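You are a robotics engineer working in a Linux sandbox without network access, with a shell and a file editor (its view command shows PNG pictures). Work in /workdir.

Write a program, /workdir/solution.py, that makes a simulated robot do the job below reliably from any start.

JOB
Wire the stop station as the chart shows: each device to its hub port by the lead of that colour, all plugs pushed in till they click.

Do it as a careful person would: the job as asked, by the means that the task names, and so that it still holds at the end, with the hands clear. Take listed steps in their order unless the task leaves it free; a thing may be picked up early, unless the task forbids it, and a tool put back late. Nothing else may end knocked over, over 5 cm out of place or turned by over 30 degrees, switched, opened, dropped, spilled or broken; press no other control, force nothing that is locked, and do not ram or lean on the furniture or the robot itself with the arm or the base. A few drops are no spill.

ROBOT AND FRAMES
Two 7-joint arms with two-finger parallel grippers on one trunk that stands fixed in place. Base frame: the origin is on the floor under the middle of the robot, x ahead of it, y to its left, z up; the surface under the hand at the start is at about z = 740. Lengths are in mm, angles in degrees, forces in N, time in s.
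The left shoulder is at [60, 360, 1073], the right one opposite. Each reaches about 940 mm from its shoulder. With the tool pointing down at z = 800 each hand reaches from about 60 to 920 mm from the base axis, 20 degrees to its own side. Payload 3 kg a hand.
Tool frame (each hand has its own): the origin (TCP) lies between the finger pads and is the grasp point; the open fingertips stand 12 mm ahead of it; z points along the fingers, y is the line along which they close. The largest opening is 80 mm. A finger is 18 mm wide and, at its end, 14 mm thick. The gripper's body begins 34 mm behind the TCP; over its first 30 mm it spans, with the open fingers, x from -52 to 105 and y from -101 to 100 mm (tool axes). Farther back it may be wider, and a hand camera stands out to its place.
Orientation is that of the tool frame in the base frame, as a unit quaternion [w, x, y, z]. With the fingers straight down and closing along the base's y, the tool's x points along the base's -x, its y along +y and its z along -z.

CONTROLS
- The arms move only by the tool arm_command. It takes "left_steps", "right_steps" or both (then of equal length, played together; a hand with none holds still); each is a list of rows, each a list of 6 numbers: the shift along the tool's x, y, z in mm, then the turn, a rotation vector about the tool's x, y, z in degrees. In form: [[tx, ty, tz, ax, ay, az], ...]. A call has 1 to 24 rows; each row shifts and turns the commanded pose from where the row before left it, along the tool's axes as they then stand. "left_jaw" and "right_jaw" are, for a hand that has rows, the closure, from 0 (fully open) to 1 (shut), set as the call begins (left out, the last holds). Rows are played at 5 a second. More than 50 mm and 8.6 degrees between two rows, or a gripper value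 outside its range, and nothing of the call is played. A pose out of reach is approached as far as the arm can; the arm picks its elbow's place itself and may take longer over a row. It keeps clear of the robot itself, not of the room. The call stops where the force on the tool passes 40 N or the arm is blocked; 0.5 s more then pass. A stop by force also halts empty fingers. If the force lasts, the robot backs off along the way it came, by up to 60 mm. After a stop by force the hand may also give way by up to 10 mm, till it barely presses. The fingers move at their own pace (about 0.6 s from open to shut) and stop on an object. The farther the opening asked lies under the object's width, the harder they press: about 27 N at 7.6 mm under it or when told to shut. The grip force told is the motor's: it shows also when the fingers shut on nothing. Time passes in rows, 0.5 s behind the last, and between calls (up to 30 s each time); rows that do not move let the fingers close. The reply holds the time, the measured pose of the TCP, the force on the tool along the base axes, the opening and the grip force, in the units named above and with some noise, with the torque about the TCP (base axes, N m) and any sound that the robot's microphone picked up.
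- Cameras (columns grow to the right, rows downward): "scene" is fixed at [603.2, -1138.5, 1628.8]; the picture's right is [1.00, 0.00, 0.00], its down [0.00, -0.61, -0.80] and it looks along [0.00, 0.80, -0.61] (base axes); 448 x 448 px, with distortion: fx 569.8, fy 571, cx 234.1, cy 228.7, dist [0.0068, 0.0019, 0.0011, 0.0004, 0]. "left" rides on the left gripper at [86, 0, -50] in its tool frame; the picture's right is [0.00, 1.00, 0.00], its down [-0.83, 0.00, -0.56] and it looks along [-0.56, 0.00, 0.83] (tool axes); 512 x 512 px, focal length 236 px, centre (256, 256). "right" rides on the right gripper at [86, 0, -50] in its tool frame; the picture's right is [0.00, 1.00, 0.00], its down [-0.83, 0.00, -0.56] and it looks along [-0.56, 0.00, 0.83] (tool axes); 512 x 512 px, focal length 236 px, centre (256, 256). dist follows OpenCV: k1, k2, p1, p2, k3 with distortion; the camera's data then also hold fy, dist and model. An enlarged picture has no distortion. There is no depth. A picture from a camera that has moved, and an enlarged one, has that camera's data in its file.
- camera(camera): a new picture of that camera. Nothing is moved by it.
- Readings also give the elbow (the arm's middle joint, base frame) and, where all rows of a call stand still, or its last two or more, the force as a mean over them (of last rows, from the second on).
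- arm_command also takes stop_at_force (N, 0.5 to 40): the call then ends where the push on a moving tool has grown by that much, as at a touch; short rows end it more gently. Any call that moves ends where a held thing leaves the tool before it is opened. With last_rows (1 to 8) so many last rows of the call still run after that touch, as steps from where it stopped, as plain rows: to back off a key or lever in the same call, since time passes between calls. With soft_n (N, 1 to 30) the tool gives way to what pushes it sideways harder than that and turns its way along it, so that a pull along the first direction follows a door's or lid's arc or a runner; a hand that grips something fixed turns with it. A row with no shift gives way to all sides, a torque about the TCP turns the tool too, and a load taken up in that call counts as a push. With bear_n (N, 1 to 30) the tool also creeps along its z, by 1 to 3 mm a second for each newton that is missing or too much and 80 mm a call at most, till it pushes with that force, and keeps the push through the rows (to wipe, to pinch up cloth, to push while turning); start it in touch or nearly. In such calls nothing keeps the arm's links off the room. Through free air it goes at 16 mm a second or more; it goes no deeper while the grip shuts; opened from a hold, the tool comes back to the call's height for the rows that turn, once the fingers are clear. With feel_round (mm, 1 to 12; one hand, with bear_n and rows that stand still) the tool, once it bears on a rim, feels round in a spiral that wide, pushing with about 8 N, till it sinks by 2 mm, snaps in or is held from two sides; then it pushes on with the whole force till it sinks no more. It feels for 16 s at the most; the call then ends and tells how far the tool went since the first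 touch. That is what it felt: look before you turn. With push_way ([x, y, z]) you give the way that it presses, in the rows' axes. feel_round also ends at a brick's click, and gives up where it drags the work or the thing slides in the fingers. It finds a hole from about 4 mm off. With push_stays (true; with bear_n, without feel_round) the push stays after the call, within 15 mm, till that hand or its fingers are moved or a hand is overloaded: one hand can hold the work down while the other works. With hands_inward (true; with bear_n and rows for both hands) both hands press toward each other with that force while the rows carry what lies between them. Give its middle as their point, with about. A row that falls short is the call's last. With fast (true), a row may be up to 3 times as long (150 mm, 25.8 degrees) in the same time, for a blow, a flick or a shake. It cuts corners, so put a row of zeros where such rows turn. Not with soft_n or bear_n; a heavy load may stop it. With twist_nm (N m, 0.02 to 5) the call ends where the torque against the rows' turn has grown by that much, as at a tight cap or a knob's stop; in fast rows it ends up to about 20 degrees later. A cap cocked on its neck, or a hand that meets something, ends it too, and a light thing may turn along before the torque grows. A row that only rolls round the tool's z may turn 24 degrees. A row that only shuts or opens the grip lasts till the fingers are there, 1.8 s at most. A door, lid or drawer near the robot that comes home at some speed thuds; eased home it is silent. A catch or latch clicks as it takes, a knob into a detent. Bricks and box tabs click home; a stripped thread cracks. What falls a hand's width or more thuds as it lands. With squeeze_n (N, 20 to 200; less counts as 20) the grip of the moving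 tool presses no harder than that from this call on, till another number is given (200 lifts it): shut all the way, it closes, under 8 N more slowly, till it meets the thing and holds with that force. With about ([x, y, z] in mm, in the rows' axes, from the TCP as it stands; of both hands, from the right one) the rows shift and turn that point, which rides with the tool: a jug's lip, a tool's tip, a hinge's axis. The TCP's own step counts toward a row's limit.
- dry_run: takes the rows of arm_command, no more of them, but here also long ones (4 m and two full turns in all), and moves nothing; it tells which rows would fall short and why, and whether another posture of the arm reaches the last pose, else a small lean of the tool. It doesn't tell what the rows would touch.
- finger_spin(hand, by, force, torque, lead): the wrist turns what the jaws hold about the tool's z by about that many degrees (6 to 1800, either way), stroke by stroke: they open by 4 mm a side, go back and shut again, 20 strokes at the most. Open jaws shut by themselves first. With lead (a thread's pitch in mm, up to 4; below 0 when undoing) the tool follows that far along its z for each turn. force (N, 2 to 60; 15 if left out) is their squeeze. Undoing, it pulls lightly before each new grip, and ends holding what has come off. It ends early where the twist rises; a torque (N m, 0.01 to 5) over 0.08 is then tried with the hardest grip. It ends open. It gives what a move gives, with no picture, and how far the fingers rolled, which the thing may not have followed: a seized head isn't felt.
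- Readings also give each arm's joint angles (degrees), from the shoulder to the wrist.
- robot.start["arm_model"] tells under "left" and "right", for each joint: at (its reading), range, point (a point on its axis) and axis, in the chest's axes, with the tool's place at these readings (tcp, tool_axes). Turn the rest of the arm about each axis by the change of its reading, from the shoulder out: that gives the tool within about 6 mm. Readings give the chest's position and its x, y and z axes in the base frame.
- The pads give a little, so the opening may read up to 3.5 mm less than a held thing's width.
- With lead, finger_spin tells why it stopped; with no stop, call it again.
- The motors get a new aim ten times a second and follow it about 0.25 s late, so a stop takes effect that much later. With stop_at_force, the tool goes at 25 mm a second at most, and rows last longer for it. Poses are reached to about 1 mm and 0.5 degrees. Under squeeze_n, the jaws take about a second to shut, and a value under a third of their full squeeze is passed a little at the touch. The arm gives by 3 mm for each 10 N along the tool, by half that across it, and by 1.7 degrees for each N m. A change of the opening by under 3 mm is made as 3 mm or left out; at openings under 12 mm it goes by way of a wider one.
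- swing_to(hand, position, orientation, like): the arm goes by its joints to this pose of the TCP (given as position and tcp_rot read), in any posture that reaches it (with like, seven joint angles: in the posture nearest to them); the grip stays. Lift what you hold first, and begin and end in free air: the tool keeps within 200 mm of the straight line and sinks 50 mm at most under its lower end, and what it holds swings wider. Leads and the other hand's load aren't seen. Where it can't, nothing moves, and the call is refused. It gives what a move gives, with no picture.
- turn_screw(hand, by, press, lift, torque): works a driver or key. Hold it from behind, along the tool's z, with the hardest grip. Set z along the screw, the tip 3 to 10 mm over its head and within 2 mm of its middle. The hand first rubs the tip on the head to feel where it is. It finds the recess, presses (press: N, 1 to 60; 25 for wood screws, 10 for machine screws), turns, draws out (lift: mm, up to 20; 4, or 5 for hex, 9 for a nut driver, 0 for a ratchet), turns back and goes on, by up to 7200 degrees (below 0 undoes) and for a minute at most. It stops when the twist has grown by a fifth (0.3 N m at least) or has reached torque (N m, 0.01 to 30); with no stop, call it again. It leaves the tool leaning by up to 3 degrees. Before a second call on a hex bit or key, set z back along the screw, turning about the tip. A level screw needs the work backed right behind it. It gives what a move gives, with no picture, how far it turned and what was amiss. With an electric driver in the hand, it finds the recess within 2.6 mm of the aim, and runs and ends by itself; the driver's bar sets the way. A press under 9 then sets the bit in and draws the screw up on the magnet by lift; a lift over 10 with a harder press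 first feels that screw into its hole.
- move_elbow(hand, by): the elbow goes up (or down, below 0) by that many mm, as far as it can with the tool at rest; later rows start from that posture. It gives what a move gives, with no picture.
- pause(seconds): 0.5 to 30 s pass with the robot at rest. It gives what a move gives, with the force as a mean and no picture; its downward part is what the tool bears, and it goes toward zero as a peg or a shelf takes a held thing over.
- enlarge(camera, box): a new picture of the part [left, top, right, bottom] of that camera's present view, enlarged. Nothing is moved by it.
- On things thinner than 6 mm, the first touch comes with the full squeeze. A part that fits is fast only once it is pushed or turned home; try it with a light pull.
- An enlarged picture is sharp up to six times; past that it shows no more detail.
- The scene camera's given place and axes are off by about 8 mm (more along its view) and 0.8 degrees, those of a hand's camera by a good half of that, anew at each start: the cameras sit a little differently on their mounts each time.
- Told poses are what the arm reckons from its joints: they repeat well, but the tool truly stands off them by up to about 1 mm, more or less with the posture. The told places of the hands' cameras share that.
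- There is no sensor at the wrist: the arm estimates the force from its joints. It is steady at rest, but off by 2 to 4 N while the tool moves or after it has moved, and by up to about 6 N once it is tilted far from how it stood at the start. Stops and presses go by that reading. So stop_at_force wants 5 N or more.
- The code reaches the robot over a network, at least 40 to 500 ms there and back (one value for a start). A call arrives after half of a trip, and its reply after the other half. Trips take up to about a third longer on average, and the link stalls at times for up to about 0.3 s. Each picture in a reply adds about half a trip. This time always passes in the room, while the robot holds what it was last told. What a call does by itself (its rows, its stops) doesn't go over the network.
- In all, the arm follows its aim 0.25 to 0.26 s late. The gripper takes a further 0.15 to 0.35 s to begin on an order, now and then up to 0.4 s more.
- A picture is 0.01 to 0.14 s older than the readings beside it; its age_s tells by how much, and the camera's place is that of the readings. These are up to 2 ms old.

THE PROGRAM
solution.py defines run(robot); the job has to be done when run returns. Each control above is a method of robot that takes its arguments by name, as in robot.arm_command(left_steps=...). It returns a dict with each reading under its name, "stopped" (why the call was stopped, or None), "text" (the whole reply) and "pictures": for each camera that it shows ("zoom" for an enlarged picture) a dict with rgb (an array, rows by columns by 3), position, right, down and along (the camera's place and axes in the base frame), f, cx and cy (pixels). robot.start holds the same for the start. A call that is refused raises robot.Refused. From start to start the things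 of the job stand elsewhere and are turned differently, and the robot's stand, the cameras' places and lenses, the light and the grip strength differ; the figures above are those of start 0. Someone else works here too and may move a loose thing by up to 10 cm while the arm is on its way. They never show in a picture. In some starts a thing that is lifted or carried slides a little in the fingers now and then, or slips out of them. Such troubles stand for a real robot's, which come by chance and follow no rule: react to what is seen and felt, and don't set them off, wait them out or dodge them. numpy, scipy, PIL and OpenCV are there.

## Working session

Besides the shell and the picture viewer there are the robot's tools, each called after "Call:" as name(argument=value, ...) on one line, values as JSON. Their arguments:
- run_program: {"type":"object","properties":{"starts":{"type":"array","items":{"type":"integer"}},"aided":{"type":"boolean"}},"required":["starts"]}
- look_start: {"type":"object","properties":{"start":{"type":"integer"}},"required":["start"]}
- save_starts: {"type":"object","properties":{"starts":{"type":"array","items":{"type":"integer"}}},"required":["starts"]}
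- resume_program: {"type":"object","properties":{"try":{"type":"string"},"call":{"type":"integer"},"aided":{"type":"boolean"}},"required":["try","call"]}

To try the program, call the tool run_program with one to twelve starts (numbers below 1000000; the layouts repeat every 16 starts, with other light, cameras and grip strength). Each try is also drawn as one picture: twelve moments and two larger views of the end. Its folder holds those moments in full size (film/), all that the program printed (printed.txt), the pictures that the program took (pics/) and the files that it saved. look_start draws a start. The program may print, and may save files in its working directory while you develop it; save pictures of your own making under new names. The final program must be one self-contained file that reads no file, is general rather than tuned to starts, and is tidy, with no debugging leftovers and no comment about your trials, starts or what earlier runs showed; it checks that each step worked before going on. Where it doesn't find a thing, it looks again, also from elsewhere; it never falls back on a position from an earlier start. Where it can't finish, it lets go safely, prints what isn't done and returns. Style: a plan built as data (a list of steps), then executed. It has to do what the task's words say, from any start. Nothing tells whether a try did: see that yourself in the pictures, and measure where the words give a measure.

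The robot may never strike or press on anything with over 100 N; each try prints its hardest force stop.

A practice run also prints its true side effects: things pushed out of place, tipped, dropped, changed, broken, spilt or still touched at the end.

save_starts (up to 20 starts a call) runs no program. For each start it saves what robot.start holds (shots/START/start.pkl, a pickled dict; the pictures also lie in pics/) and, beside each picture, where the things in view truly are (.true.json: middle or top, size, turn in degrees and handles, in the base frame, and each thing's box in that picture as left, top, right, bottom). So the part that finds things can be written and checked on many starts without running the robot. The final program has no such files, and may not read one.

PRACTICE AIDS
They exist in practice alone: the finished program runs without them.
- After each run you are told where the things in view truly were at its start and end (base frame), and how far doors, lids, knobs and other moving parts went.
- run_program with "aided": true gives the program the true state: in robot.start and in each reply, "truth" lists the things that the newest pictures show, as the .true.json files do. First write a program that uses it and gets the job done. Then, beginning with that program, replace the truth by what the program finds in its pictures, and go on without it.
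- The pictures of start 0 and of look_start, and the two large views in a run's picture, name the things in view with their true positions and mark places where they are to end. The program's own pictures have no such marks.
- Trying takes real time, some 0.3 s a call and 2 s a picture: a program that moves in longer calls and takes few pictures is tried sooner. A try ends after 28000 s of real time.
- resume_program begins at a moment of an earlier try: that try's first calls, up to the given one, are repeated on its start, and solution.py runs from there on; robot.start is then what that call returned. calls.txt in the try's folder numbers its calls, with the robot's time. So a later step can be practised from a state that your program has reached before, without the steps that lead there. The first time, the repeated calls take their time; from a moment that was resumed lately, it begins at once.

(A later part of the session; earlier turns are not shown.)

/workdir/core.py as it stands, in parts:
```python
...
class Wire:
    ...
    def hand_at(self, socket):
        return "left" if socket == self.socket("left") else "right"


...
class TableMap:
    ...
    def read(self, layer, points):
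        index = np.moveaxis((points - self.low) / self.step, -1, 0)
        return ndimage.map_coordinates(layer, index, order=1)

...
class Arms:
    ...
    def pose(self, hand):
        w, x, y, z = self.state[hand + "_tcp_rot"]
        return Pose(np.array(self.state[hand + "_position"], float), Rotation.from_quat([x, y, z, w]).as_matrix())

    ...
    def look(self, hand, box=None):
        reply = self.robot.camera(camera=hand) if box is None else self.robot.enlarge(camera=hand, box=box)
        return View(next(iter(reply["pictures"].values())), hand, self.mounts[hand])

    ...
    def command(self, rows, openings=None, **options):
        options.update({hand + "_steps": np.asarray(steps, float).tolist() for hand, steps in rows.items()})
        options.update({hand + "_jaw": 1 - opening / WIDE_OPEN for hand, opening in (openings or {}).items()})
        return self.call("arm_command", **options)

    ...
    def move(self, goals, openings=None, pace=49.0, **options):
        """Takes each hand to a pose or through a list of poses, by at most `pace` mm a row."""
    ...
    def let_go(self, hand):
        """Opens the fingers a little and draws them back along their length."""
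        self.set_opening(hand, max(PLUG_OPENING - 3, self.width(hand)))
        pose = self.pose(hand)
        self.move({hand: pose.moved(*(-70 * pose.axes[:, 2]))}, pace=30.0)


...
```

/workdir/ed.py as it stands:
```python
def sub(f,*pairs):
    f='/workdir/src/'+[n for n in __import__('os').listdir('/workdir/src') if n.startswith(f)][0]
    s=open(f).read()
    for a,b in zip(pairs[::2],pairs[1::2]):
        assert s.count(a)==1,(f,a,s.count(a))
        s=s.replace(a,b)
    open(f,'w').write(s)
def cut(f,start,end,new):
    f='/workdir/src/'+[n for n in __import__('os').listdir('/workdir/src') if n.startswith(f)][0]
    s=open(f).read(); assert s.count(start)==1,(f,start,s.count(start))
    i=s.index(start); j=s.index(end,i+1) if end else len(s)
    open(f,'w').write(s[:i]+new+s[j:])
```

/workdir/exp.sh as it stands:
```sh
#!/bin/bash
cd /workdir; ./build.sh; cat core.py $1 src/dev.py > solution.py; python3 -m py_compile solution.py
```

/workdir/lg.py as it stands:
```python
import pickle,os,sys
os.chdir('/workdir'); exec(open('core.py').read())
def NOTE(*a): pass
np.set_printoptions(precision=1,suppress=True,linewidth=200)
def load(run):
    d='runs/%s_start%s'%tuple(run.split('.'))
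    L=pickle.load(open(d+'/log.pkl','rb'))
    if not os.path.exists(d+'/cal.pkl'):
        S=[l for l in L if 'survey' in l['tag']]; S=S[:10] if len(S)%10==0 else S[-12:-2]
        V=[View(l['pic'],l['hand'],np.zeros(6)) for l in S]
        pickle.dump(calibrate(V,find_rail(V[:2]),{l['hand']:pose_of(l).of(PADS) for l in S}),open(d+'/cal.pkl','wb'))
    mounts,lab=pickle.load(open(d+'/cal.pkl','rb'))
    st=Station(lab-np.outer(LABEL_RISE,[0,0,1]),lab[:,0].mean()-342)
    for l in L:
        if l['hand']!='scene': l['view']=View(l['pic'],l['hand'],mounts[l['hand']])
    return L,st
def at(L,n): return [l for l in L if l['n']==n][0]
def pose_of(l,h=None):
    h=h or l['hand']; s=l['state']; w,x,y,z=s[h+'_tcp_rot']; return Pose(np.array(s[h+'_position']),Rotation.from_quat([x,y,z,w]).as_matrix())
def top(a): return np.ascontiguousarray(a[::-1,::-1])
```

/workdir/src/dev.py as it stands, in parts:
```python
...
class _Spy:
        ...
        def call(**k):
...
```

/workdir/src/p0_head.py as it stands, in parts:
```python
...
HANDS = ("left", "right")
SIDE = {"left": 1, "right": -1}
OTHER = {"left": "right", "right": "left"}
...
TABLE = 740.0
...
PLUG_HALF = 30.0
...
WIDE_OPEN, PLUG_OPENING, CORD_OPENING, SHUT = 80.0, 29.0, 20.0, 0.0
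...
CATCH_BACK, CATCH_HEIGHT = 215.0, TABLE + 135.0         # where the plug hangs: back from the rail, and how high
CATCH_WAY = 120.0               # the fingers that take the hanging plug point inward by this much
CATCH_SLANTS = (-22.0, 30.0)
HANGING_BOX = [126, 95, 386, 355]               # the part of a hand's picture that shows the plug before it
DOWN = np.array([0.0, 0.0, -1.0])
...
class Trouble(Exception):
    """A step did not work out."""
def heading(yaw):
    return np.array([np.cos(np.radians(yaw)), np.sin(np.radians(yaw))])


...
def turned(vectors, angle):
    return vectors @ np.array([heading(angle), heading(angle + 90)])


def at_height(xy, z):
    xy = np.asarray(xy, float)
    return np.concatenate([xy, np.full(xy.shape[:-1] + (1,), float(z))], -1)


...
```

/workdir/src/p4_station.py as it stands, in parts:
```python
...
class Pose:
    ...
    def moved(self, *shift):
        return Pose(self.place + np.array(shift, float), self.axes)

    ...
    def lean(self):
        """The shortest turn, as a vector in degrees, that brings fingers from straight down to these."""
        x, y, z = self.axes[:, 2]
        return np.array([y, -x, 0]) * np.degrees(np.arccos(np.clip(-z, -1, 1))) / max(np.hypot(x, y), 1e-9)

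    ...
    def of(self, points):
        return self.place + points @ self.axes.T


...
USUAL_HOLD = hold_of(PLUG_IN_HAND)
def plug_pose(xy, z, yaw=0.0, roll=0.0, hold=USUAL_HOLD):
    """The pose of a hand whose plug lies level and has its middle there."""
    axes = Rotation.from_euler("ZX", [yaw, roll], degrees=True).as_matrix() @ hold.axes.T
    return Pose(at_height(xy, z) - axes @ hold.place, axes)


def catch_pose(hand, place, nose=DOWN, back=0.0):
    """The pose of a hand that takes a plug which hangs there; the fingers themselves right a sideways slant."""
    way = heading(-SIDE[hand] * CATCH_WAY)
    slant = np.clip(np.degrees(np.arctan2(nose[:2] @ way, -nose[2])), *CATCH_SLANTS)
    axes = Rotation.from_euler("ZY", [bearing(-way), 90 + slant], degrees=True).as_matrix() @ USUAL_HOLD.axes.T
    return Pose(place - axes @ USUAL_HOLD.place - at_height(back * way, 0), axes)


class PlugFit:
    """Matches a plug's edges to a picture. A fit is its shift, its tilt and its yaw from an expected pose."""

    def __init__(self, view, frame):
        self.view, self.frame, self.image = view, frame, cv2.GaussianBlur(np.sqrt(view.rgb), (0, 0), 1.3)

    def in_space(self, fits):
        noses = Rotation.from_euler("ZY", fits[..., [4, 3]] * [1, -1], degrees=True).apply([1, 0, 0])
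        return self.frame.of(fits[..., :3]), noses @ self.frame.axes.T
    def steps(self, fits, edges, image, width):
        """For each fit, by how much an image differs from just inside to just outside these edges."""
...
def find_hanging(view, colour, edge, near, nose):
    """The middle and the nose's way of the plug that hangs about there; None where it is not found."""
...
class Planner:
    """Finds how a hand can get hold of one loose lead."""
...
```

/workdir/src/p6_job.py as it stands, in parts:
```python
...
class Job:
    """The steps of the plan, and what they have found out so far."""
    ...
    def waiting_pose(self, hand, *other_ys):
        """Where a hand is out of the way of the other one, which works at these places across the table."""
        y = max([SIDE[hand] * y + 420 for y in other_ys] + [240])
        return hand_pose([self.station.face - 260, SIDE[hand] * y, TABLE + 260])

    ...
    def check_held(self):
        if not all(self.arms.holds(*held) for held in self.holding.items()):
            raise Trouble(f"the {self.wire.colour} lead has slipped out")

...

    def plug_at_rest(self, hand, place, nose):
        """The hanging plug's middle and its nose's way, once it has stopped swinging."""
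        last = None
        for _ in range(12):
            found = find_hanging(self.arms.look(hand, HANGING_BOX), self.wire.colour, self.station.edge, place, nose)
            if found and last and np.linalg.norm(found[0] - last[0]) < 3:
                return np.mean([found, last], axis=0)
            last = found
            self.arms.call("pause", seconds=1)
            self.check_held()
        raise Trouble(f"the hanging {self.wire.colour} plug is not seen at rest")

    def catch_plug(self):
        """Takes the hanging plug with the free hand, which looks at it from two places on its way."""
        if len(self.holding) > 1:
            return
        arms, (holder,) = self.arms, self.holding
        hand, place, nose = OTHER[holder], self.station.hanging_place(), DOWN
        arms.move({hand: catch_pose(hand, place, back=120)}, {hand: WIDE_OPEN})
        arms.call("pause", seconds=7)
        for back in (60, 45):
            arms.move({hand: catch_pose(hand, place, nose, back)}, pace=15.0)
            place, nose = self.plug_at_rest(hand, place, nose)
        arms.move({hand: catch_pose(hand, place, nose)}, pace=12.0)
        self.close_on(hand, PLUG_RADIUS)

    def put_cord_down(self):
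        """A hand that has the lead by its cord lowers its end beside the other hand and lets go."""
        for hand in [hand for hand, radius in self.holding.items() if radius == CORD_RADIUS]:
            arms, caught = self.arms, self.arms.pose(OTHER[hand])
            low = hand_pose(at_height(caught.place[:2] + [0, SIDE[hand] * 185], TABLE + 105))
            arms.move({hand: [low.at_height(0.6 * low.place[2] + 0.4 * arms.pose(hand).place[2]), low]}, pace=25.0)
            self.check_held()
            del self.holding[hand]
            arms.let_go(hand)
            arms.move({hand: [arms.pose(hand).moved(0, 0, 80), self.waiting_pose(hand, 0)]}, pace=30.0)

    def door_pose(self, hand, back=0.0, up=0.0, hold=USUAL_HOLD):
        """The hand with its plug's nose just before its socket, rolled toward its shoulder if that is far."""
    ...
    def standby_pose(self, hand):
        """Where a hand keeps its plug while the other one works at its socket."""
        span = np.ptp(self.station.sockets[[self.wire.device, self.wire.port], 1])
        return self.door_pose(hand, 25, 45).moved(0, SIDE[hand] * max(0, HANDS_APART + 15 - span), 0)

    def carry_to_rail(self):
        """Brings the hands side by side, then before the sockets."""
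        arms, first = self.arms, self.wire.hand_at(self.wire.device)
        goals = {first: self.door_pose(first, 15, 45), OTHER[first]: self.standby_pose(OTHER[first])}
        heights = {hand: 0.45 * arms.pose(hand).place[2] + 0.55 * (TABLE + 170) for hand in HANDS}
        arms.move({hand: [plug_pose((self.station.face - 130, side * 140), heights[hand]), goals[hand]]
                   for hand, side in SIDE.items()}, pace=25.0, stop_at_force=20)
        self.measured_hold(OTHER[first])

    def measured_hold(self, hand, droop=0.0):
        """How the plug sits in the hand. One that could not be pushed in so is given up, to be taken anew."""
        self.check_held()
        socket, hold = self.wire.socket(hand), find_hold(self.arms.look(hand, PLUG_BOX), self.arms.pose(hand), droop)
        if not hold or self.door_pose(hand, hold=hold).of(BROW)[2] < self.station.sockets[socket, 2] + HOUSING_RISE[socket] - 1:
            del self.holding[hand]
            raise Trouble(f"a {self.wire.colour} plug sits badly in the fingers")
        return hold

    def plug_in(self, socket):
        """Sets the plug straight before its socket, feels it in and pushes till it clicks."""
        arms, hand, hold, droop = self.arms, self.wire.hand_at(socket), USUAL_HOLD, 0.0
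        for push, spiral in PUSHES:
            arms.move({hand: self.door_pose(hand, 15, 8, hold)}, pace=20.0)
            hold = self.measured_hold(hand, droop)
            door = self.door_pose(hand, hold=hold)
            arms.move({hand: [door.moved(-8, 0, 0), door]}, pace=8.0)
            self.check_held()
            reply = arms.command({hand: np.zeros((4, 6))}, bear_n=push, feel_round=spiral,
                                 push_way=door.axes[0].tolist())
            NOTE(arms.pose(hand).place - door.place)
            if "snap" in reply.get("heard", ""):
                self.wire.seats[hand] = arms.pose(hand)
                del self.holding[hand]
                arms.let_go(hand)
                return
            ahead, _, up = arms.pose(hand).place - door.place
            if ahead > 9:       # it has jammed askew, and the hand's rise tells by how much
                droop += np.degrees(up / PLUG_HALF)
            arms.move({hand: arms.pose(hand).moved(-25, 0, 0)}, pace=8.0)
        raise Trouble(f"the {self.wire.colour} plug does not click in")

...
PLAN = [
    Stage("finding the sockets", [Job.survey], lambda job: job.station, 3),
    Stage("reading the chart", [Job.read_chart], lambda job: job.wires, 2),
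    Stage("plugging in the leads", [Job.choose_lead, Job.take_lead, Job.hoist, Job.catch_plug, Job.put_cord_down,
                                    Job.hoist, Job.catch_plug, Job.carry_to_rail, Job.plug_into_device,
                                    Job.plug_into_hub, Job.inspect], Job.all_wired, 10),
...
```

```bash
cd /workdir && cp -r src old/src_033 && python3 - <<'E'
from ed import *
cut('p4','def catch_pose','class PlugFit','''def catch_pose(hand, place, nose=DOWN, back=0.0):
    """The pose of a hand that takes a plug which hangs there, slanted with it as far as there is room."""
    yaw = SIDE[hand] * CATCH_YAW
    outward, aside = turned(nose[:2], -yaw)
    slants = np.clip(np.degrees([np.arctan2(-outward, -nose[2]), np.arcsin(aside)]), *CATCH_SLANTS)
    axes = Rotation.from_euler("ZYZ", [yaw, 90 + slants[0], slants[1]], degrees=True).as_matrix() @ USUAL_HOLD.axes.T
    return Pose(place - axes @ USUAL_HOLD.place + at_height(back * heading(yaw), 0), axes)


''')
sub('p0','''CATCH_WAY = 120.0               # the fingers that take the hanging plug point inward by this much
CATCH_SLANTS = (-22.0, 30.0)
''','''CATCH_YAW = 60.0                # the hand that takes it comes from this far to its own side
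CATCH_SLANTS = ((-22, -20), (30, 20))           # least and most that it slants: away from itself, and aside
''')
cut('p6','    def plug_at_rest','    def catch_plug','''    def plug_at_rest(self, hand, place, nose, looks):
        """The hanging plug's middle and its nose's way, once so many looks at uneven times agree."""
        sightings = []
        for seconds in 6 * (0.5, 0.9, 1.3):
            found = find_hanging(self.arms.look(hand, HANGING_BOX), self.wire.colour, self.station.edge, place, nose)
            sightings = (sightings + [found])[-looks:] if found else []
            if len(sightings) == looks and np.ptp(sightings, axis=0)[0].max() < 3:
                return np.mean(sightings, axis=0)
            self.arms.call("pause", seconds=seconds)
            self.check_held()
        raise Trouble(f"the hanging {self.wire.colour} plug is not seen at rest")

''')
sub('p6','for back in (60, 45):','for back, looks in ((60, 2), (45, 3)):','self.plug_at_rest(hand, place, nose)','self.plug_at_rest(hand, place, nose, looks)',
'''            if ahead > 9:       # it has jammed askew, and the hand's rise tells by how much
                droop += np.degrees(up / PLUG_HALF)
''','''            if ahead > 9:       # it has jammed askew, by about a degree for each mm that the hand has risen
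                droop += up
''',
'SIDE[hand] * 185], TABLE + 105))','SIDE[hand] * 165], TABLE + 105))',
'''            arms.let_go(hand)
            arms.move({hand: [arms.pose(hand).moved(0, 0, 80), self.waiting_pose(hand, 0)]}, pace=30.0)''',
'''            arms.command({hand: np.zeros((6, 6))}, {hand: WIDE_OPEN})
            arms.move({hand: [low.moved(0, 0, 150), self.waiting_pose(hand, 0)]}, pace=25.0)''')
cut('p6','    def carry_to_rail','    def measured_hold','''    def carry_to_rail(self):
        """Brings the hands before the sockets. The upper one starts, to draw the cord clear of the other's camera."""
        arms, first = self.arms, self.wire.hand_at(self.wire.device)
        goals = {first: self.door_pose(first, 15, 45), OTHER[first]: self.standby_pose(OTHER[first])}
        heights = {hand: 0.45 * arms.pose(hand).place[2] + 0.55 * (TABLE + 170) for hand in HANDS}
        sides = {hand: plug_pose((self.station.face - 130, side * 140), heights[hand]) for hand, side in SIDE.items()}
        upper = max(HANDS, key=heights.get)
        arms.move({upper: sides[upper]}, pace=25.0)
        arms.move({hand: [sides[hand], goals[hand]] for hand in HANDS}, pace=25.0, stop_at_force=20)
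        self.measured_hold(OTHER[first])

''')
E
cat > e33.py <<'E'
_by_cord, _choose, _n = Planner.by_cord, Job.choose_lead, [0]
def by_cord(self, plug, hand):
    for way in _by_cord(self, plug, hand):
        if way and _n[0] <= 5:
            way.cost += -8 - 0.01 * abs(way.tail) + 0.03 * abs(way.tail - (140 if _n[0] % 2 else -140))
        yield way
def choose_lead(self):
    _n[0] += not self.holding
    _choose(self)
Planner.by_cord = by_cord
PLAN[2].steps[0] = choose_lead
E
./exp.sh e33.py; python3 - <<'E'
exec(open('/workdir/lg.py').read())
for h in HANDS:
  for n in ([0,0,-1],[.2,.1,-.97],[-.2,.25,-.95]):
    n=np.array(n)/np.linalg.norm(n); p=catch_pose(h,np.array([530,0,875.]),n,60)
    print(h,100*n,100*(p.axes@USUAL_HOLD.axes)[:,0],p.of(USUAL_HOLD.place),100*p.axes[:,2],p.yaw().round(),p.lean())
E
```

```text
left [   0.    0. -100.] [   0.    0. -100.] [560.  52. 875.] [-47.  -81.4 -34.2] 60.0 [-60.6  35.    0. ]
left [ 20.1  10.  -97.4] [ 20.1  10.  -97.4] [560.  52. 875.] [-39.3 -76.5 -51.1] 55.0 [-52.7  27.1   0. ]
left [-20.   24.9 -94.8] [-20.   24.9 -94.8] [560.  52. 875.] [-53.5 -72.2 -43.8] 73.0 [-51.4  38.1   0. ]
right [   0.    0. -100.] [   0.   -0. -100.] [560. -52. 875.] [-47.   81.4 -34.2] -60.0 [60.6 35.   0. ]
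right [ 20.1  10.  -97.4] [ 20.1  10.  -97.4] [560. -52. 875.] [-40.1  84.8 -34.6] -51.0 [63.  29.8  0. ]
right [-20.   24.9 -94.8] [-20.   24.9 -94.8] [560. -52. 875.] [-51.4  85.7  -2.7] -62.0 [75.9 45.5  0. ]
```

Call:
run_program(starts=[56,58,61,63,66,68,71,73,76,78], aided=true)

```text
start 56: the program ran to its end; ended at 827 s after 374 calls; force stops 0; side effects: none; picture: runs/034_start56/film.png
truly, at the start (base frame, mm): yellow lead middle [467.0, -164.0, 743.0]; yellow plug middle [550.0, -77.0, 747.0], turned -56.0 degrees; yellow plug middle [579.0, -120.0, 747.0], turned -56.0 degrees; green lead middle [449.0, 373.0, 743.0]; green plug middle [559.0, 323.0, 747.0], turned -127.0 degrees; green plug middle [528.0, 282.0, 747.0], turned -127.0 degrees; red lead middle [594.0, -237.0, 743.0]; red plug middle [711.0, -209.0, 747.0], turned -89.0 degrees; red plug middle [712.0, -261.0, 747.0], turned -89.0 degrees; blue lead middle [534.0, 31.0, 743.0]; blue plug middle [614.0, 121.0, 747.0], turned -55.0 degrees; blue plug middle [644.0, 78.0, 747.0], turned -54.0 degrees; white lead middle [495.0, 182.0, 743.0]; white plug middle [604.0, 234.0, 747.0], turned -77.0 degrees; white plug middle [616.0, 183.0, 747.0], turned -77.0 degrees
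truly, at the end (base frame, mm): yellow lead middle [631.0, 183.0, 761.0]; yellow plug middle [727.0, 275.0, 785.0], turned -90.0 degrees; yellow plug middle [727.0, 75.0, 785.0], turned 90.0 degrees; green lead middle [625.0, 97.0, 764.0]; green plug middle [726.0, 200.0, 785.0], turned 88.0 degrees; green plug middle [727.0, -5.0, 785.0], turned -90.0 degrees; red lead middle [643.0, -15.0, 762.0]; red plug middle [727.0, 115.0, 785.0], turned 90.0 degrees; red plug middle [727.0, -130.0, 785.0], turned -91.0 degrees; blue lead middle [636.0, -85.0, 764.0]; blue plug middle [727.0, -205.0, 785.0], turned -89.0 degrees; blue plug middle [726.0, 35.0, 785.0], turned 90.0 degrees; white lead middle [630.0, -163.0, 765.0]; white plug middle [727.0, -280.0, 785.0], turned -89.0 degrees; white plug middle [726.0, -45.0, 785.0], turned 91.0 degrees
All leads are plugged in as the chart shows.

start 58: the program ran to its end; ended at 875 s after 386 calls; force stops 0; side effects: none; picture: runs/034_start58/film.png
truly, at the start (base frame, mm): yellow lead middle [417.0, -81.0, 743.0]; yellow plug middle [536.0, -101.0, 747.0], turned -112.0 degrees; yellow plug middle [516.0, -149.0, 747.0], turned -112.0 degrees; green lead middle [571.0, 263.0, 743.0]; green plug middle [654.0, 352.0, 747.0], turned -55.0 degrees; green plug middle [683.0, 309.0, 747.0], turned -55.0 degrees; red lead middle [626.0, -447.0, 743.0]; red plug middle [734.0, -393.0, 747.0], turned -76.0 degrees; red plug middle [746.0, -443.0, 747.0], turned -76.0 degrees; blue lead middle [567.0, 44.0, 743.0]; blue plug middle [673.0, 89.0, 747.0], turned -70.0 degrees; blue plug middle [691.0, 40.0, 747.0], turned -70.0 degrees; white lead middle [406.0, 101.0, 742.0]; white plug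 middle [526.0, 94.0, 747.0], turned -106.0 degrees; white plug middle [512.0, 44.0, 747.0], turned -106.0 degrees
truly, at the end (base frame, mm): yellow lead middle [651.0, 98.0, 770.0]; yellow plug middle [727.0, 225.0, 785.0], turned 90.0 degrees; yellow plug middle [727.0, 25.0, 785.0], turned -90.0 degrees; green lead middle [625.0, 55.0, 772.0]; green plug middle [727.0, 150.0, 785.0], turned -89.0 degrees; green plug middle [727.0, -55.0, 785.0], turned 90.0 degrees; red lead middle [636.0, -57.0, 767.0]; red plug middle [727.0, 65.0, 785.0], turned -90.0 degrees; red plug middle [727.0, -180.0, 785.0], turned 90.0 degrees; blue lead middle [642.0, -130.0, 769.0]; blue plug middle [727.0, -255.0, 785.0], turned -90.0 degrees; blue plug middle [727.0, -15.0, 785.0], turned 91.0 degrees; white lead middle [643.0, -202.0, 765.0]; white plug middle [726.0, -95.0, 785.0], turned 89.0 degrees; white plug middle [726.0, -330.0, 785.0], turned -91.0 degrees
All leads are plugged in as the chart shows.

start 61: the program ran to its end; ended at 946 s after 419 calls; force stops 0; side effects: none; picture: runs/034_start61/film.png
truly, at the start (base frame, mm): yellow lead middle [415.0, -114.0, 742.0]; yellow plug middle [517.0, -49.0, 747.0], turned -70.0 degrees; yellow plug middle [535.0, -97.0, 747.0], turned -70.0 degrees; green lead middle [601.0, 399.0, 743.0]; green plug middle [722.0, 408.0, 747.0], turned -98.0 degrees; green plug middle [714.0, 357.0, 747.0], turned -98.0 degrees; red lead middle [585.0, -177.0, 743.0]; red plug middle [705.0, -163.0, 747.0], turned -96.0 degrees; red plug middle [699.0, -214.0, 747.0], turned -96.0 degrees; blue lead middle [607.0, 187.0, 744.0]; blue plug middle [726.0, 177.0, 747.0], turned -108.0 degrees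; blue plug middle [713.0, 123.0, 747.0], turned -111.0 degrees; white lead middle [596.0, 223.0, 745.0]; white plug middle [687.0, 308.0, 747.0], turned -57.0 degrees; white plug middle [706.0, 262.0, 748.0], turned -56.0 degrees
truly, at the end (base frame, mm): yellow lead middle [635.0, 158.0, 769.0]; yellow plug middle [727.0, 275.0, 785.0], turned -90.0 degrees; yellow plug middle [727.0, 75.0, 785.0], turned 90.0 degrees; green lead middle [632.0, 110.0, 765.0]; green plug middle [727.0, 200.0, 785.0], turned -91.0 degrees; green plug middle [727.0, -5.0, 785.0], turned 90.0 degrees; red lead middle [636.0, -6.0, 762.0]; red plug middle [726.0, -130.0, 785.0], turned 89.0 degrees; red plug middle [727.0, 115.0, 785.0], turned -90.0 degrees; blue lead middle [635.0, -74.0, 764.0]; blue plug middle [727.0, 35.0, 785.0], turned -89.0 degrees; blue plug middle [727.0, -205.0, 785.0], turned 90.0 degrees; white lead middle [653.0, -154.0, 771.0]; white plug middle [727.0, -280.0, 785.0], turned 90.0 degrees; white plug middle [727.0, -45.0, 785.0], turned -90.0 degrees; wiring chart middle [1038.0, -32.0, 873.0], turned -104.0 degrees
Trouble: stopped in row 23 (left hand): the held thing left the tool; the commanded pose is now the measured one.
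Trouble: stopped in row 18 (left hand): the held thing left the tool; the commanded pose is now the measured one.
Trouble: stopped in row 20 (left hand): the held thing left the tool; the commanded pose is now the measured one.
All leads are plugged in as the chart shows.

start 63: the program ran to its end; ended at 1044 s after 417 calls; force stops 0; side effects: none; picture: runs/034_start63/film.png
truly, at the start (base frame, mm): yellow lead middle [446.0, -105.0, 743.0]; yellow plug middle [565.0, -128.0, 747.0], turned -113.0 degrees; yellow plug middle [545.0, -175.0, 747.0], turned -113.0 degrees; green lead middle [621.0, 332.0, 743.0]; green plug middle [741.0, 314.0, 747.0], turned -111.0 degrees; green plug middle [722.0, 265.0, 747.0], turned -111.0 degrees; red lead middle [601.0, -409.0, 743.0]; red plug middle [676.0, -315.0, 747.0], turned -51.0 degrees; red plug middle [709.0, -355.0, 747.0], turned -51.0 degrees; blue lead middle [505.0, 6.0, 743.0]; blue plug middle [625.0, -10.0, 747.0], turned -110.0 degrees; blue plug middle [606.0, -60.0, 747.0], turned -111.0 degrees; white lead middle [520.0, 98.0, 743.0]; white plug middle [627.0, 147.0, 747.0], turned -75.0 degrees; white plug middle [634.0, 126.0, 747.0], turned -66.0 degrees
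truly, at the end (base frame, mm): yellow lead middle [634.0, 116.0, 759.0]; yellow plug middle [727.0, 25.0, 785.0], turned 89.0 degrees; yellow plug middle [727.0, 225.0, 785.0], turned -90.0 degrees; green lead middle [637.0, 23.0, 767.0]; green plug middle [727.0, 150.0, 785.0], turned 90.0 degrees; green plug middle [727.0, -55.0, 785.0], turned -90.0 degrees; red lead middle [636.0, -54.0, 776.0]; red plug middle [726.0, 64.0, 785.0], turned -89.0 degrees; red plug middle [727.0, -180.0, 785.0], turned 90.0 degrees; blue lead middle [634.0, -135.0, 763.0]; blue plug middle [727.0, -255.0, 785.0], turned 90.0 degrees; blue plug middle [727.0, -15.0, 785.0], turned -90.0 degrees; white lead middle [629.0, -209.0, 767.0]; white plug middle [726.0, -96.0, 785.0], turned -90.0 degrees; white plug middle [727.0, -330.0, 785.0], turned 90.0 degrees; wiring chart middle [1006.0, -112.0, 873.0], turned -93.0 degrees
Trouble: a white plug sits badly in the fingers.
All leads are plugged in as the chart shows.

start 66: the program ran to its end; ended at 841 s after 370 calls; force stops 0; side effects: none; picture: runs/034_start66/film.png
truly, at the start (base frame, mm): yellow lead middle [516.0, 15.0, 747.0]; yellow plug middle [640.0, 13.0, 748.0], turned -103.0 degrees; yellow plug middle [620.0, -42.0, 750.0], turned -104.0 degrees; green lead middle [472.0, 472.0, 743.0]; green plug middle [593.0, 475.0, 747.0], turned -101.0 degrees; green plug middle [583.0, 424.0, 747.0], turned -101.0 degrees; red lead middle [609.0, -75.0, 743.0]; red plug middle [723.0, -115.0, 747.0], turned -125.0 degrees; red plug middle [693.0, -158.0, 747.0], turned -125.0 degrees; blue lead middle [542.0, 40.0, 743.0]; blue plug middle [625.0, 127.0, 747.0], turned -59.0 degrees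; blue plug middle [655.0, 84.0, 747.0], turned -55.0 degrees; white lead middle [610.0, 318.0, 743.0]; white plug middle [696.0, 403.0, 747.0], turned -58.0 degrees; white plug middle [724.0, 358.0, 747.0], turned -58.0 degrees
truly, at the end (base frame, mm): yellow lead middle [627.0, 279.0, 763.0]; yellow plug middle [727.0, 375.0, 785.0], turned 91.0 degrees; yellow plug middle [727.0, 175.0, 785.0], turned -90.0 degrees; green lead middle [626.0, 208.0, 778.0]; green plug middle [726.0, 300.0, 784.0], turned -86.0 degrees; green plug middle [727.0, 95.0, 785.0], turned 90.0 degrees; red lead middle [652.0, 94.0, 773.0]; red plug middle [727.0, -30.0, 785.0], turned 89.0 degrees; red plug middle [727.0, 215.0, 785.0], turned -90.0 degrees; blue lead middle [638.0, 26.0, 775.0]; blue plug middle [727.0, 135.0, 785.0], turned -90.0 degrees; blue plug middle [726.0, -105.0, 785.0], turned 89.0 degrees; white lead middle [615.0, 328.0, 743.0]; white plug middle [712.0, 402.0, 748.0], turned -62.0 degrees; white plug middle [726.0, 366.0, 748.0], turned -59.0 degrees
Trouble: the white lead was missed.
Trouble: the white lead was missed.
Trouble: no lead lies where it can be taken.
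Trouble: no lead lies where it can be taken.
Trouble: no lead lies where it can be taken.
Trouble: no lead lies where it can be taken.
Trouble: no lead lies where it can be taken.
Trouble: no lead lies where it can be taken.
Trouble: no lead lies where it can be taken.
Trouble: no lead lies where it can be taken.
Not done: plugging in the leads. The white lead is not in.

start 68: the program ran to its end; ended at 992 s after 373 calls; force stops 0; side effects: none; picture: runs/034_start68/film.png
truly, at the start (base frame, mm): yellow lead middle [501.0, -167.0, 743.0]; yellow plug middle [620.0, -188.0, 747.0], turned -112.0 degrees; yellow plug middle [600.0, -236.0, 747.0], turned -112.0 degrees; green lead middle [566.0, 315.0, 743.0]; green plug middle [650.0, 399.0, 747.0], turned -58.0 degrees; green plug middle [680.0, 358.0, 747.0], turned -58.0 degrees; red lead middle [487.0, -253.0, 743.0]; red plug middle [601.0, -292.0, 747.0], turned -122.0 degrees; red plug middle [574.0, -337.0, 747.0], turned -122.0 degrees; blue lead middle [591.0, -3.0, 743.0]; blue plug middle [711.0, 11.0, 747.0], turned -96.0 degrees; blue plug middle [705.0, -41.0, 747.0], turned -96.0 degrees; white lead middle [516.0, 254.0, 747.0]; white plug middle [625.0, 210.0, 747.0], turned 72.0 degrees; white plug middle [593.0, 172.0, 748.0], turned 37.0 degrees
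truly, at the end (base frame, mm): yellow lead middle [631.0, 163.0, 763.0]; yellow plug middle [727.0, 275.0, 785.0], turned 90.0 degrees; yellow plug middle [727.0, 75.0, 785.0], turned -90.0 degrees; green lead middle [624.0, 100.0, 767.0]; green plug middle [726.0, -5.0, 785.0], turned 89.0 degrees; green plug middle [727.0, 200.0, 785.0], turned -92.0 degrees; red lead middle [635.0, -8.0, 764.0]; red plug middle [726.0, -130.0, 786.0], turned 89.0 degrees; red plug middle [727.0, 115.0, 785.0], turned -90.0 degrees; blue lead middle [635.0, -87.0, 760.0]; blue plug middle [727.0, -205.0, 785.0], turned 90.0 degrees; blue plug middle [727.0, 35.0, 785.0], turned -89.0 degrees; white lead middle [639.0, -169.0, 784.0]; white plug middle [726.0, -280.0, 785.0], turned 90.0 degrees; white plug middle [726.0, -45.0, 786.0], turned -89.0 degrees; wiring chart middle [1019.0, 88.0, 873.0], turned -103.0 degrees
All leads are plugged in as the chart shows.

start 71: the program ran to its end; ended at 924 s after 372 calls; force stops 0; side effects: none; picture: runs/034_start71/film.png
truly, at the start (base frame, mm): yellow lead middle [490.0, -97.0, 743.0]; yellow plug middle [610.0, -86.0, 747.0], turned -97.0 degrees; yellow plug middle [603.0, -137.0, 747.0], turned -97.0 degrees; green lead middle [502.0, 263.0, 743.0]; green plug middle [601.0, 333.0, 747.0], turned -67.0 degrees; green plug middle [619.0, 286.0, 748.0], turned -65.0 degrees; red lead middle [550.0, -347.0, 743.0]; red plug middle [671.0, -349.0, 747.0], turned -103.0 degrees; red plug middle [659.0, -399.0, 747.0], turned -103.0 degrees; blue lead middle [578.0, 131.0, 743.0]; blue plug middle [695.0, 103.0, 747.0], turned -116.0 degrees; blue plug middle [672.0, 56.0, 747.0], turned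 -116.0 degrees; white lead middle [603.0, 220.0, 744.0]; white plug middle [722.0, 208.0, 747.0], turned -109.0 degrees; white plug middle [707.0, 158.0, 747.0], turned -109.0 degrees
truly, at the end (base frame, mm): yellow lead middle [632.0, 166.0, 761.0]; yellow plug middle [727.0, 275.0, 785.0], turned 91.0 degrees; yellow plug middle [727.0, 75.0, 785.0], turned -90.0 degrees; green lead middle [639.0, 83.0, 770.0]; green plug middle [726.0, -5.0, 786.0], turned 89.0 degrees; green plug middle [727.0, 200.0, 785.0], turned -90.0 degrees; red lead middle [633.0, -7.0, 766.0]; red plug middle [726.0, -130.0, 785.0], turned -88.0 degrees; red plug middle [726.0, 114.0, 786.0], turned 92.0 degrees; blue lead middle [636.0, -86.0, 762.0]; blue plug middle [727.0, 35.0, 785.0], turned 90.0 degrees; blue plug middle [727.0, -205.0, 785.0], turned -90.0 degrees; white lead middle [636.0, -168.0, 769.0]; white plug middle [727.0, -45.0, 785.0], turned 90.0 degrees; white plug middle [726.0, -280.0, 785.0], turned -90.0 degrees
All leads are plugged in as the chart shows.

start 73: the program ran to its end; ended at 976 s after 368 calls; force stops 0; side effects: none; picture: runs/034_start73/film.png
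truly, at the start (base frame, mm): yellow lead middle [622.0, -119.0, 743.0]; yellow plug middle [729.0, -62.0, 747.0], turned -74.0 degrees; yellow plug middle [743.0, -112.0, 747.0], turned -74.0 degrees; green lead middle [474.0, 316.0, 743.0]; green plug middle [578.0, 378.0, 747.0], turned -72.0 degrees; green plug middle [594.0, 328.0, 747.0], turned -72.0 degrees; red lead middle [628.0, -366.0, 743.0]; red plug middle [715.0, -282.0, 747.0], turned -58.0 degrees; red plug middle [742.0, -326.0, 747.0], turned -58.0 degrees; blue lead middle [545.0, 102.0, 743.0]; blue plug middle [654.0, 153.0, 747.0], turned -78.0 degrees; blue plug middle [665.0, 103.0, 747.0], turned -78.0 degrees; white lead middle [552.0, 210.0, 743.0]; white plug middle [668.0, 243.0, 747.0], turned -86.0 degrees; white plug middle [671.0, 192.0, 747.0], turned -86.0 degrees
truly, at the end (base frame, mm): yellow lead middle [676.0, 222.0, 761.0]; yellow plug middle [777.0, 125.0, 785.0], turned -91.0 degrees; yellow plug middle [777.0, 325.0, 785.0], turned 90.0 degrees; green lead middle [675.0, 155.0, 780.0]; green plug middle [777.0, 45.0, 785.0], turned -91.0 degrees; green plug middle [777.0, 250.0, 785.0], turned 89.0 degrees; red lead middle [683.0, 41.0, 766.0]; red plug middle [777.0, 165.0, 785.0], turned -90.0 degrees; red plug middle [776.0, -80.0, 785.0], turned 92.0 degrees; blue lead middle [703.0, -24.0, 763.0]; blue plug middle [777.0, 85.0, 785.0], turned -89.0 degrees; blue plug middle [776.0, -155.0, 785.0], turned 90.0 degrees; white lead middle [679.0, -112.0, 767.0]; white plug middle [776.0, -230.0, 785.0], turned -89.0 degrees; white plug middle [776.0, 4.0, 785.0], turned 91.0 degrees; wiring chart middle [1080.0, 114.0, 873.0], turned -109.0 degrees
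All leads are plugged in as the chart shows.

start 76: the program ran to its end; ended at 859 s after 385 calls; force stops 0; side effects: none; picture: runs/034_start76/film.png
truly, at the start (base frame, mm): yellow lead middle [575.0, -60.0, 745.0]; yellow plug middle [692.0, -91.0, 747.0], turned -117.0 degrees; yellow plug middle [668.0, -137.0, 747.0], turned -117.0 degrees; green lead middle [585.0, 333.0, 743.0]; green plug middle [684.0, 402.0, 747.0], turned -67.0 degrees; green plug middle [704.0, 354.0, 747.0], turned -67.0 degrees; red lead middle [647.0, -334.0, 743.0]; red plug middle [747.0, -266.0, 747.0], turned -68.0 degrees; red plug middle [766.0, -315.0, 747.0], turned -68.0 degrees; blue lead middle [658.0, -33.0, 743.0]; blue plug middle [748.0, 46.0, 747.0], turned -62.0 degrees; blue plug middle [774.0, 1.0, 747.0], turned -61.0 degrees; white lead middle [621.0, 236.0, 743.0]; white plug middle [739.0, 262.0, 747.0], turned -90.0 degrees; white plug middle [739.0, 210.0, 747.0], turned -90.0 degrees
truly, at the end (base frame, mm): yellow lead middle [686.0, 164.0, 768.0]; yellow plug middle [777.0, 75.0, 785.0], turned 90.0 degrees; yellow plug middle [777.0, 275.0, 785.0], turned -90.0 degrees; green lead middle [683.0, 109.0, 800.0]; green plug middle [777.0, 200.0, 785.0], turned -90.0 degrees; green plug middle [777.0, -5.0, 785.0], turned 90.0 degrees; red lead middle [684.0, -9.0, 768.0]; red plug middle [776.0, 115.0, 785.0], turned -90.0 degrees; red plug middle [777.0, -130.0, 785.0], turned 90.0 degrees; blue lead middle [691.0, -78.0, 759.0]; blue plug middle [777.0, 35.0, 785.0], turned -91.0 degrees; blue plug middle [777.0, -205.0, 785.0], turned 90.0 degrees; white lead middle [696.0, -150.0, 770.0]; white plug middle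 [777.0, -280.0, 785.0], turned 90.0 degrees; white plug middle [776.0, -45.0, 786.0], turned -94.0 degrees
All leads are plugged in as the chart shows.

start 78: the program ran to its end; ended at 903 s after 379 calls; force stops 0; side effects: none; picture: runs/034_start78/film.png
truly, at the start (base frame, mm): yellow lead middle [504.0, -206.0, 743.0]; yellow plug middle [616.0, -161.0, 747.0], turned -81.0 degrees; yellow plug middle [625.0, -212.0, 747.0], turned -81.0 degrees; green lead middle [474.0, 165.0, 743.0]; green plug middle [583.0, 217.0, 747.0], turned -77.0 degrees; green plug middle [595.0, 166.0, 747.0], turned -77.0 degrees; red lead middle [661.0, -497.0, 743.0]; red plug middle [762.0, -431.0, 747.0], turned -69.0 degrees; red plug middle [780.0, -480.0, 747.0], turned -69.0 degrees; blue lead middle [562.0, 8.0, 743.0]; blue plug middle [683.0, 8.0, 747.0], turned -103.0 degrees; blue plug middle [671.0, -43.0, 747.0], turned -103.0 degrees; white lead middle [560.0, 125.0, 743.0]; white plug middle [674.0, 172.0, 747.0], turned -89.0 degrees; white plug middle [675.0, 120.0, 747.0], turned -89.0 degrees
truly, at the end (base frame, mm): yellow lead middle [678.0, 73.0, 758.0]; yellow plug middle [777.0, 175.0, 785.0], turned -90.0 degrees; yellow plug middle [777.0, -25.0, 785.0], turned 89.0 degrees; green lead middle [677.0, 2.0, 765.0]; green plug middle [777.0, 100.0, 785.0], turned -90.0 degrees; green plug middle [777.0, -105.0, 785.0], turned 90.0 degrees; red lead middle [684.0, -116.0, 780.0]; red plug middle [777.0, 15.0, 785.0], turned 90.0 degrees; red plug middle [777.0, -230.0, 785.0], turned -90.0 degrees; blue lead middle [685.0, -184.0, 763.0]; blue plug middle [777.0, -305.0, 785.0], turned 90.0 degrees; blue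 plug middle [777.0, -65.0, 785.0], turned -90.0 degrees; white lead middle [693.0, -263.0, 764.0]; white plug middle [777.0, -380.0, 785.0], turned -90.0 degrees; white plug middle [777.0, -145.0, 785.0], turned 90.0 degrees; wiring chart middle [1056.0, -201.0, 873.0], turned -85.0 degrees
All leads are plugged in as the chart shows.
```

```bash
cd /workdir; python3 sm.py 034; python3 st.py 034
```

```text
start56 (8) OK 
    30:blue-Cr(140) * * 98:red-Cr(-140) * * 168:white-Cr(140) [thud 198] * * 242:yellow-Cl(-140) * * 309:green-Cl(140) * *
start58 (10) OK 
    30:white-Cl(90) * * 102:blue-Cl(-140) * * 170:red-Cr(140) * * 241:green-Cl(-140) * * 316:yellow-Cl(110) * *
start61 (13) OK 
    30:red-Cl(140) * * 98:blue-Cl(-110) [left 106] [thud 106] 
    !108 hoist stopped in row 23 (left hand): the held thing left the tool; the commanded pose is now the measured one 
    [left 108] 112:white-Cl(140) * * 182:green-Cl(-140) [left 214] 
    !216 put_cord_down stopped in row 18 (left hand): the held thing left the tool; the commanded pose is now the measured one 
    [left 216] [left 237] [thud 237] [left 237] [thud 237] 
    !239 carry_to_rail stopped in row 20 (left hand): the held thing left the tool; the commanded pose is now the measured one 
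    [left 239] * * 286:yellow-Cr(100) * * 354:blue-Cr(30) * *
start63 (15) OK 
    30:blue-Cl(140) * * 98:white-Cl(-140) 
    !164 plug_into_device a white plug sits badly in the fingers 
    * * 211:green-Cl(140) * * 286:yellow-Cr(-140) * * 354:red-Cr(140) * *
start66 (2) Not done: plugging in the leads. The white lead is not in. 
    30:yellow-Cl(140) * * 100:blue-Cl(-140) * * 170:red-Cl(140) * * 236:green-Cl(-140) * * 304:white-Cl(90) 
    !311 take_lead the white lead was missed 
    317:white-Cl(120) 
    !324 take_lead the white lead was missed 
    
    !333 choose_lead no lead lies where it can be taken 
    
    !338 choose_lead no lead lies where it can be taken 
    
    !343 choose_lead no lead lies where it can be taken 
    
    !349 choose_lead no lead lies where it can be taken 
    
    !354 choose_lead no lead lies where it can be taken 
    
    !359 choose_lead no lead lies where it can be taken 
    
    !365 choose_lead no lead lies where it can be taken 
    
    !370 choose_lead no lead lies where it can be taken 
   
start68 (4) OK 
    30:blue-Cl(140) * * 98:white-Cr(-140) * * 166:red-Cl(140) * * 233:yellow-Cr(-140) * * 307:green-Cl(140) * *
start71 (7) OK 
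    30:blue-Cl(140) * * 105:white-Cr(-140) * * 173:green-Cl(140) * * 241:yellow-Cr(-140) * * 309:red-Cr(140) * *
start73 (9) OK 
    30:yellow-Cr(140) * * 97:blue-Cl(-140) * * 165:red-Cr(140) * * 232:green-Cl(-110) * * 304:white-Cr(140) * *
start76 (12) OK 
    30:yellow-Cl(140) * * 100:blue-Cl(-140) * * 173:red-Cr(140) * * 240:green-Cl(-140) * * 313:white-Cl(140) * *
start78 (14) OK 
    30:blue-Cl(140) * * 96:white-Cl(-140) * * 167:yellow-Cr(140) * * 237:red-Cr(-140) * * 307:green-Cr(110) * *
61 328 ('yellow', array([-1.6,  0.8,  3.6, -2. ]))
63 121 ('white', array([ -2.2,   1.5, -12.8,  18. ]))
68 291 pushes 2
71 97 pushes 2
76 298 pushes 2
pushes [ 1 95  3] looks [ 0  0  0  0  0 60 22  9  4  4  0  0  0  1]
blue 20 [-0.5  0.4  0.5 -0.3] [0.9 1.  1.1 0.8]
red 20 [-0.3  0.5  1.  -0.3] [1.  0.8 1.1 0.9]
white 19 [-0.6  0.6 -0.4  0.5] [1.1 0.7 3.1 4.2]
yellow 20 [-0.2  0.2  1.3 -0.2] [1.1 1.  1.1 1.1]
green 21 [-0.6  0.5  0.  -0.4] [1.  0.7 1.1 0.7]
```

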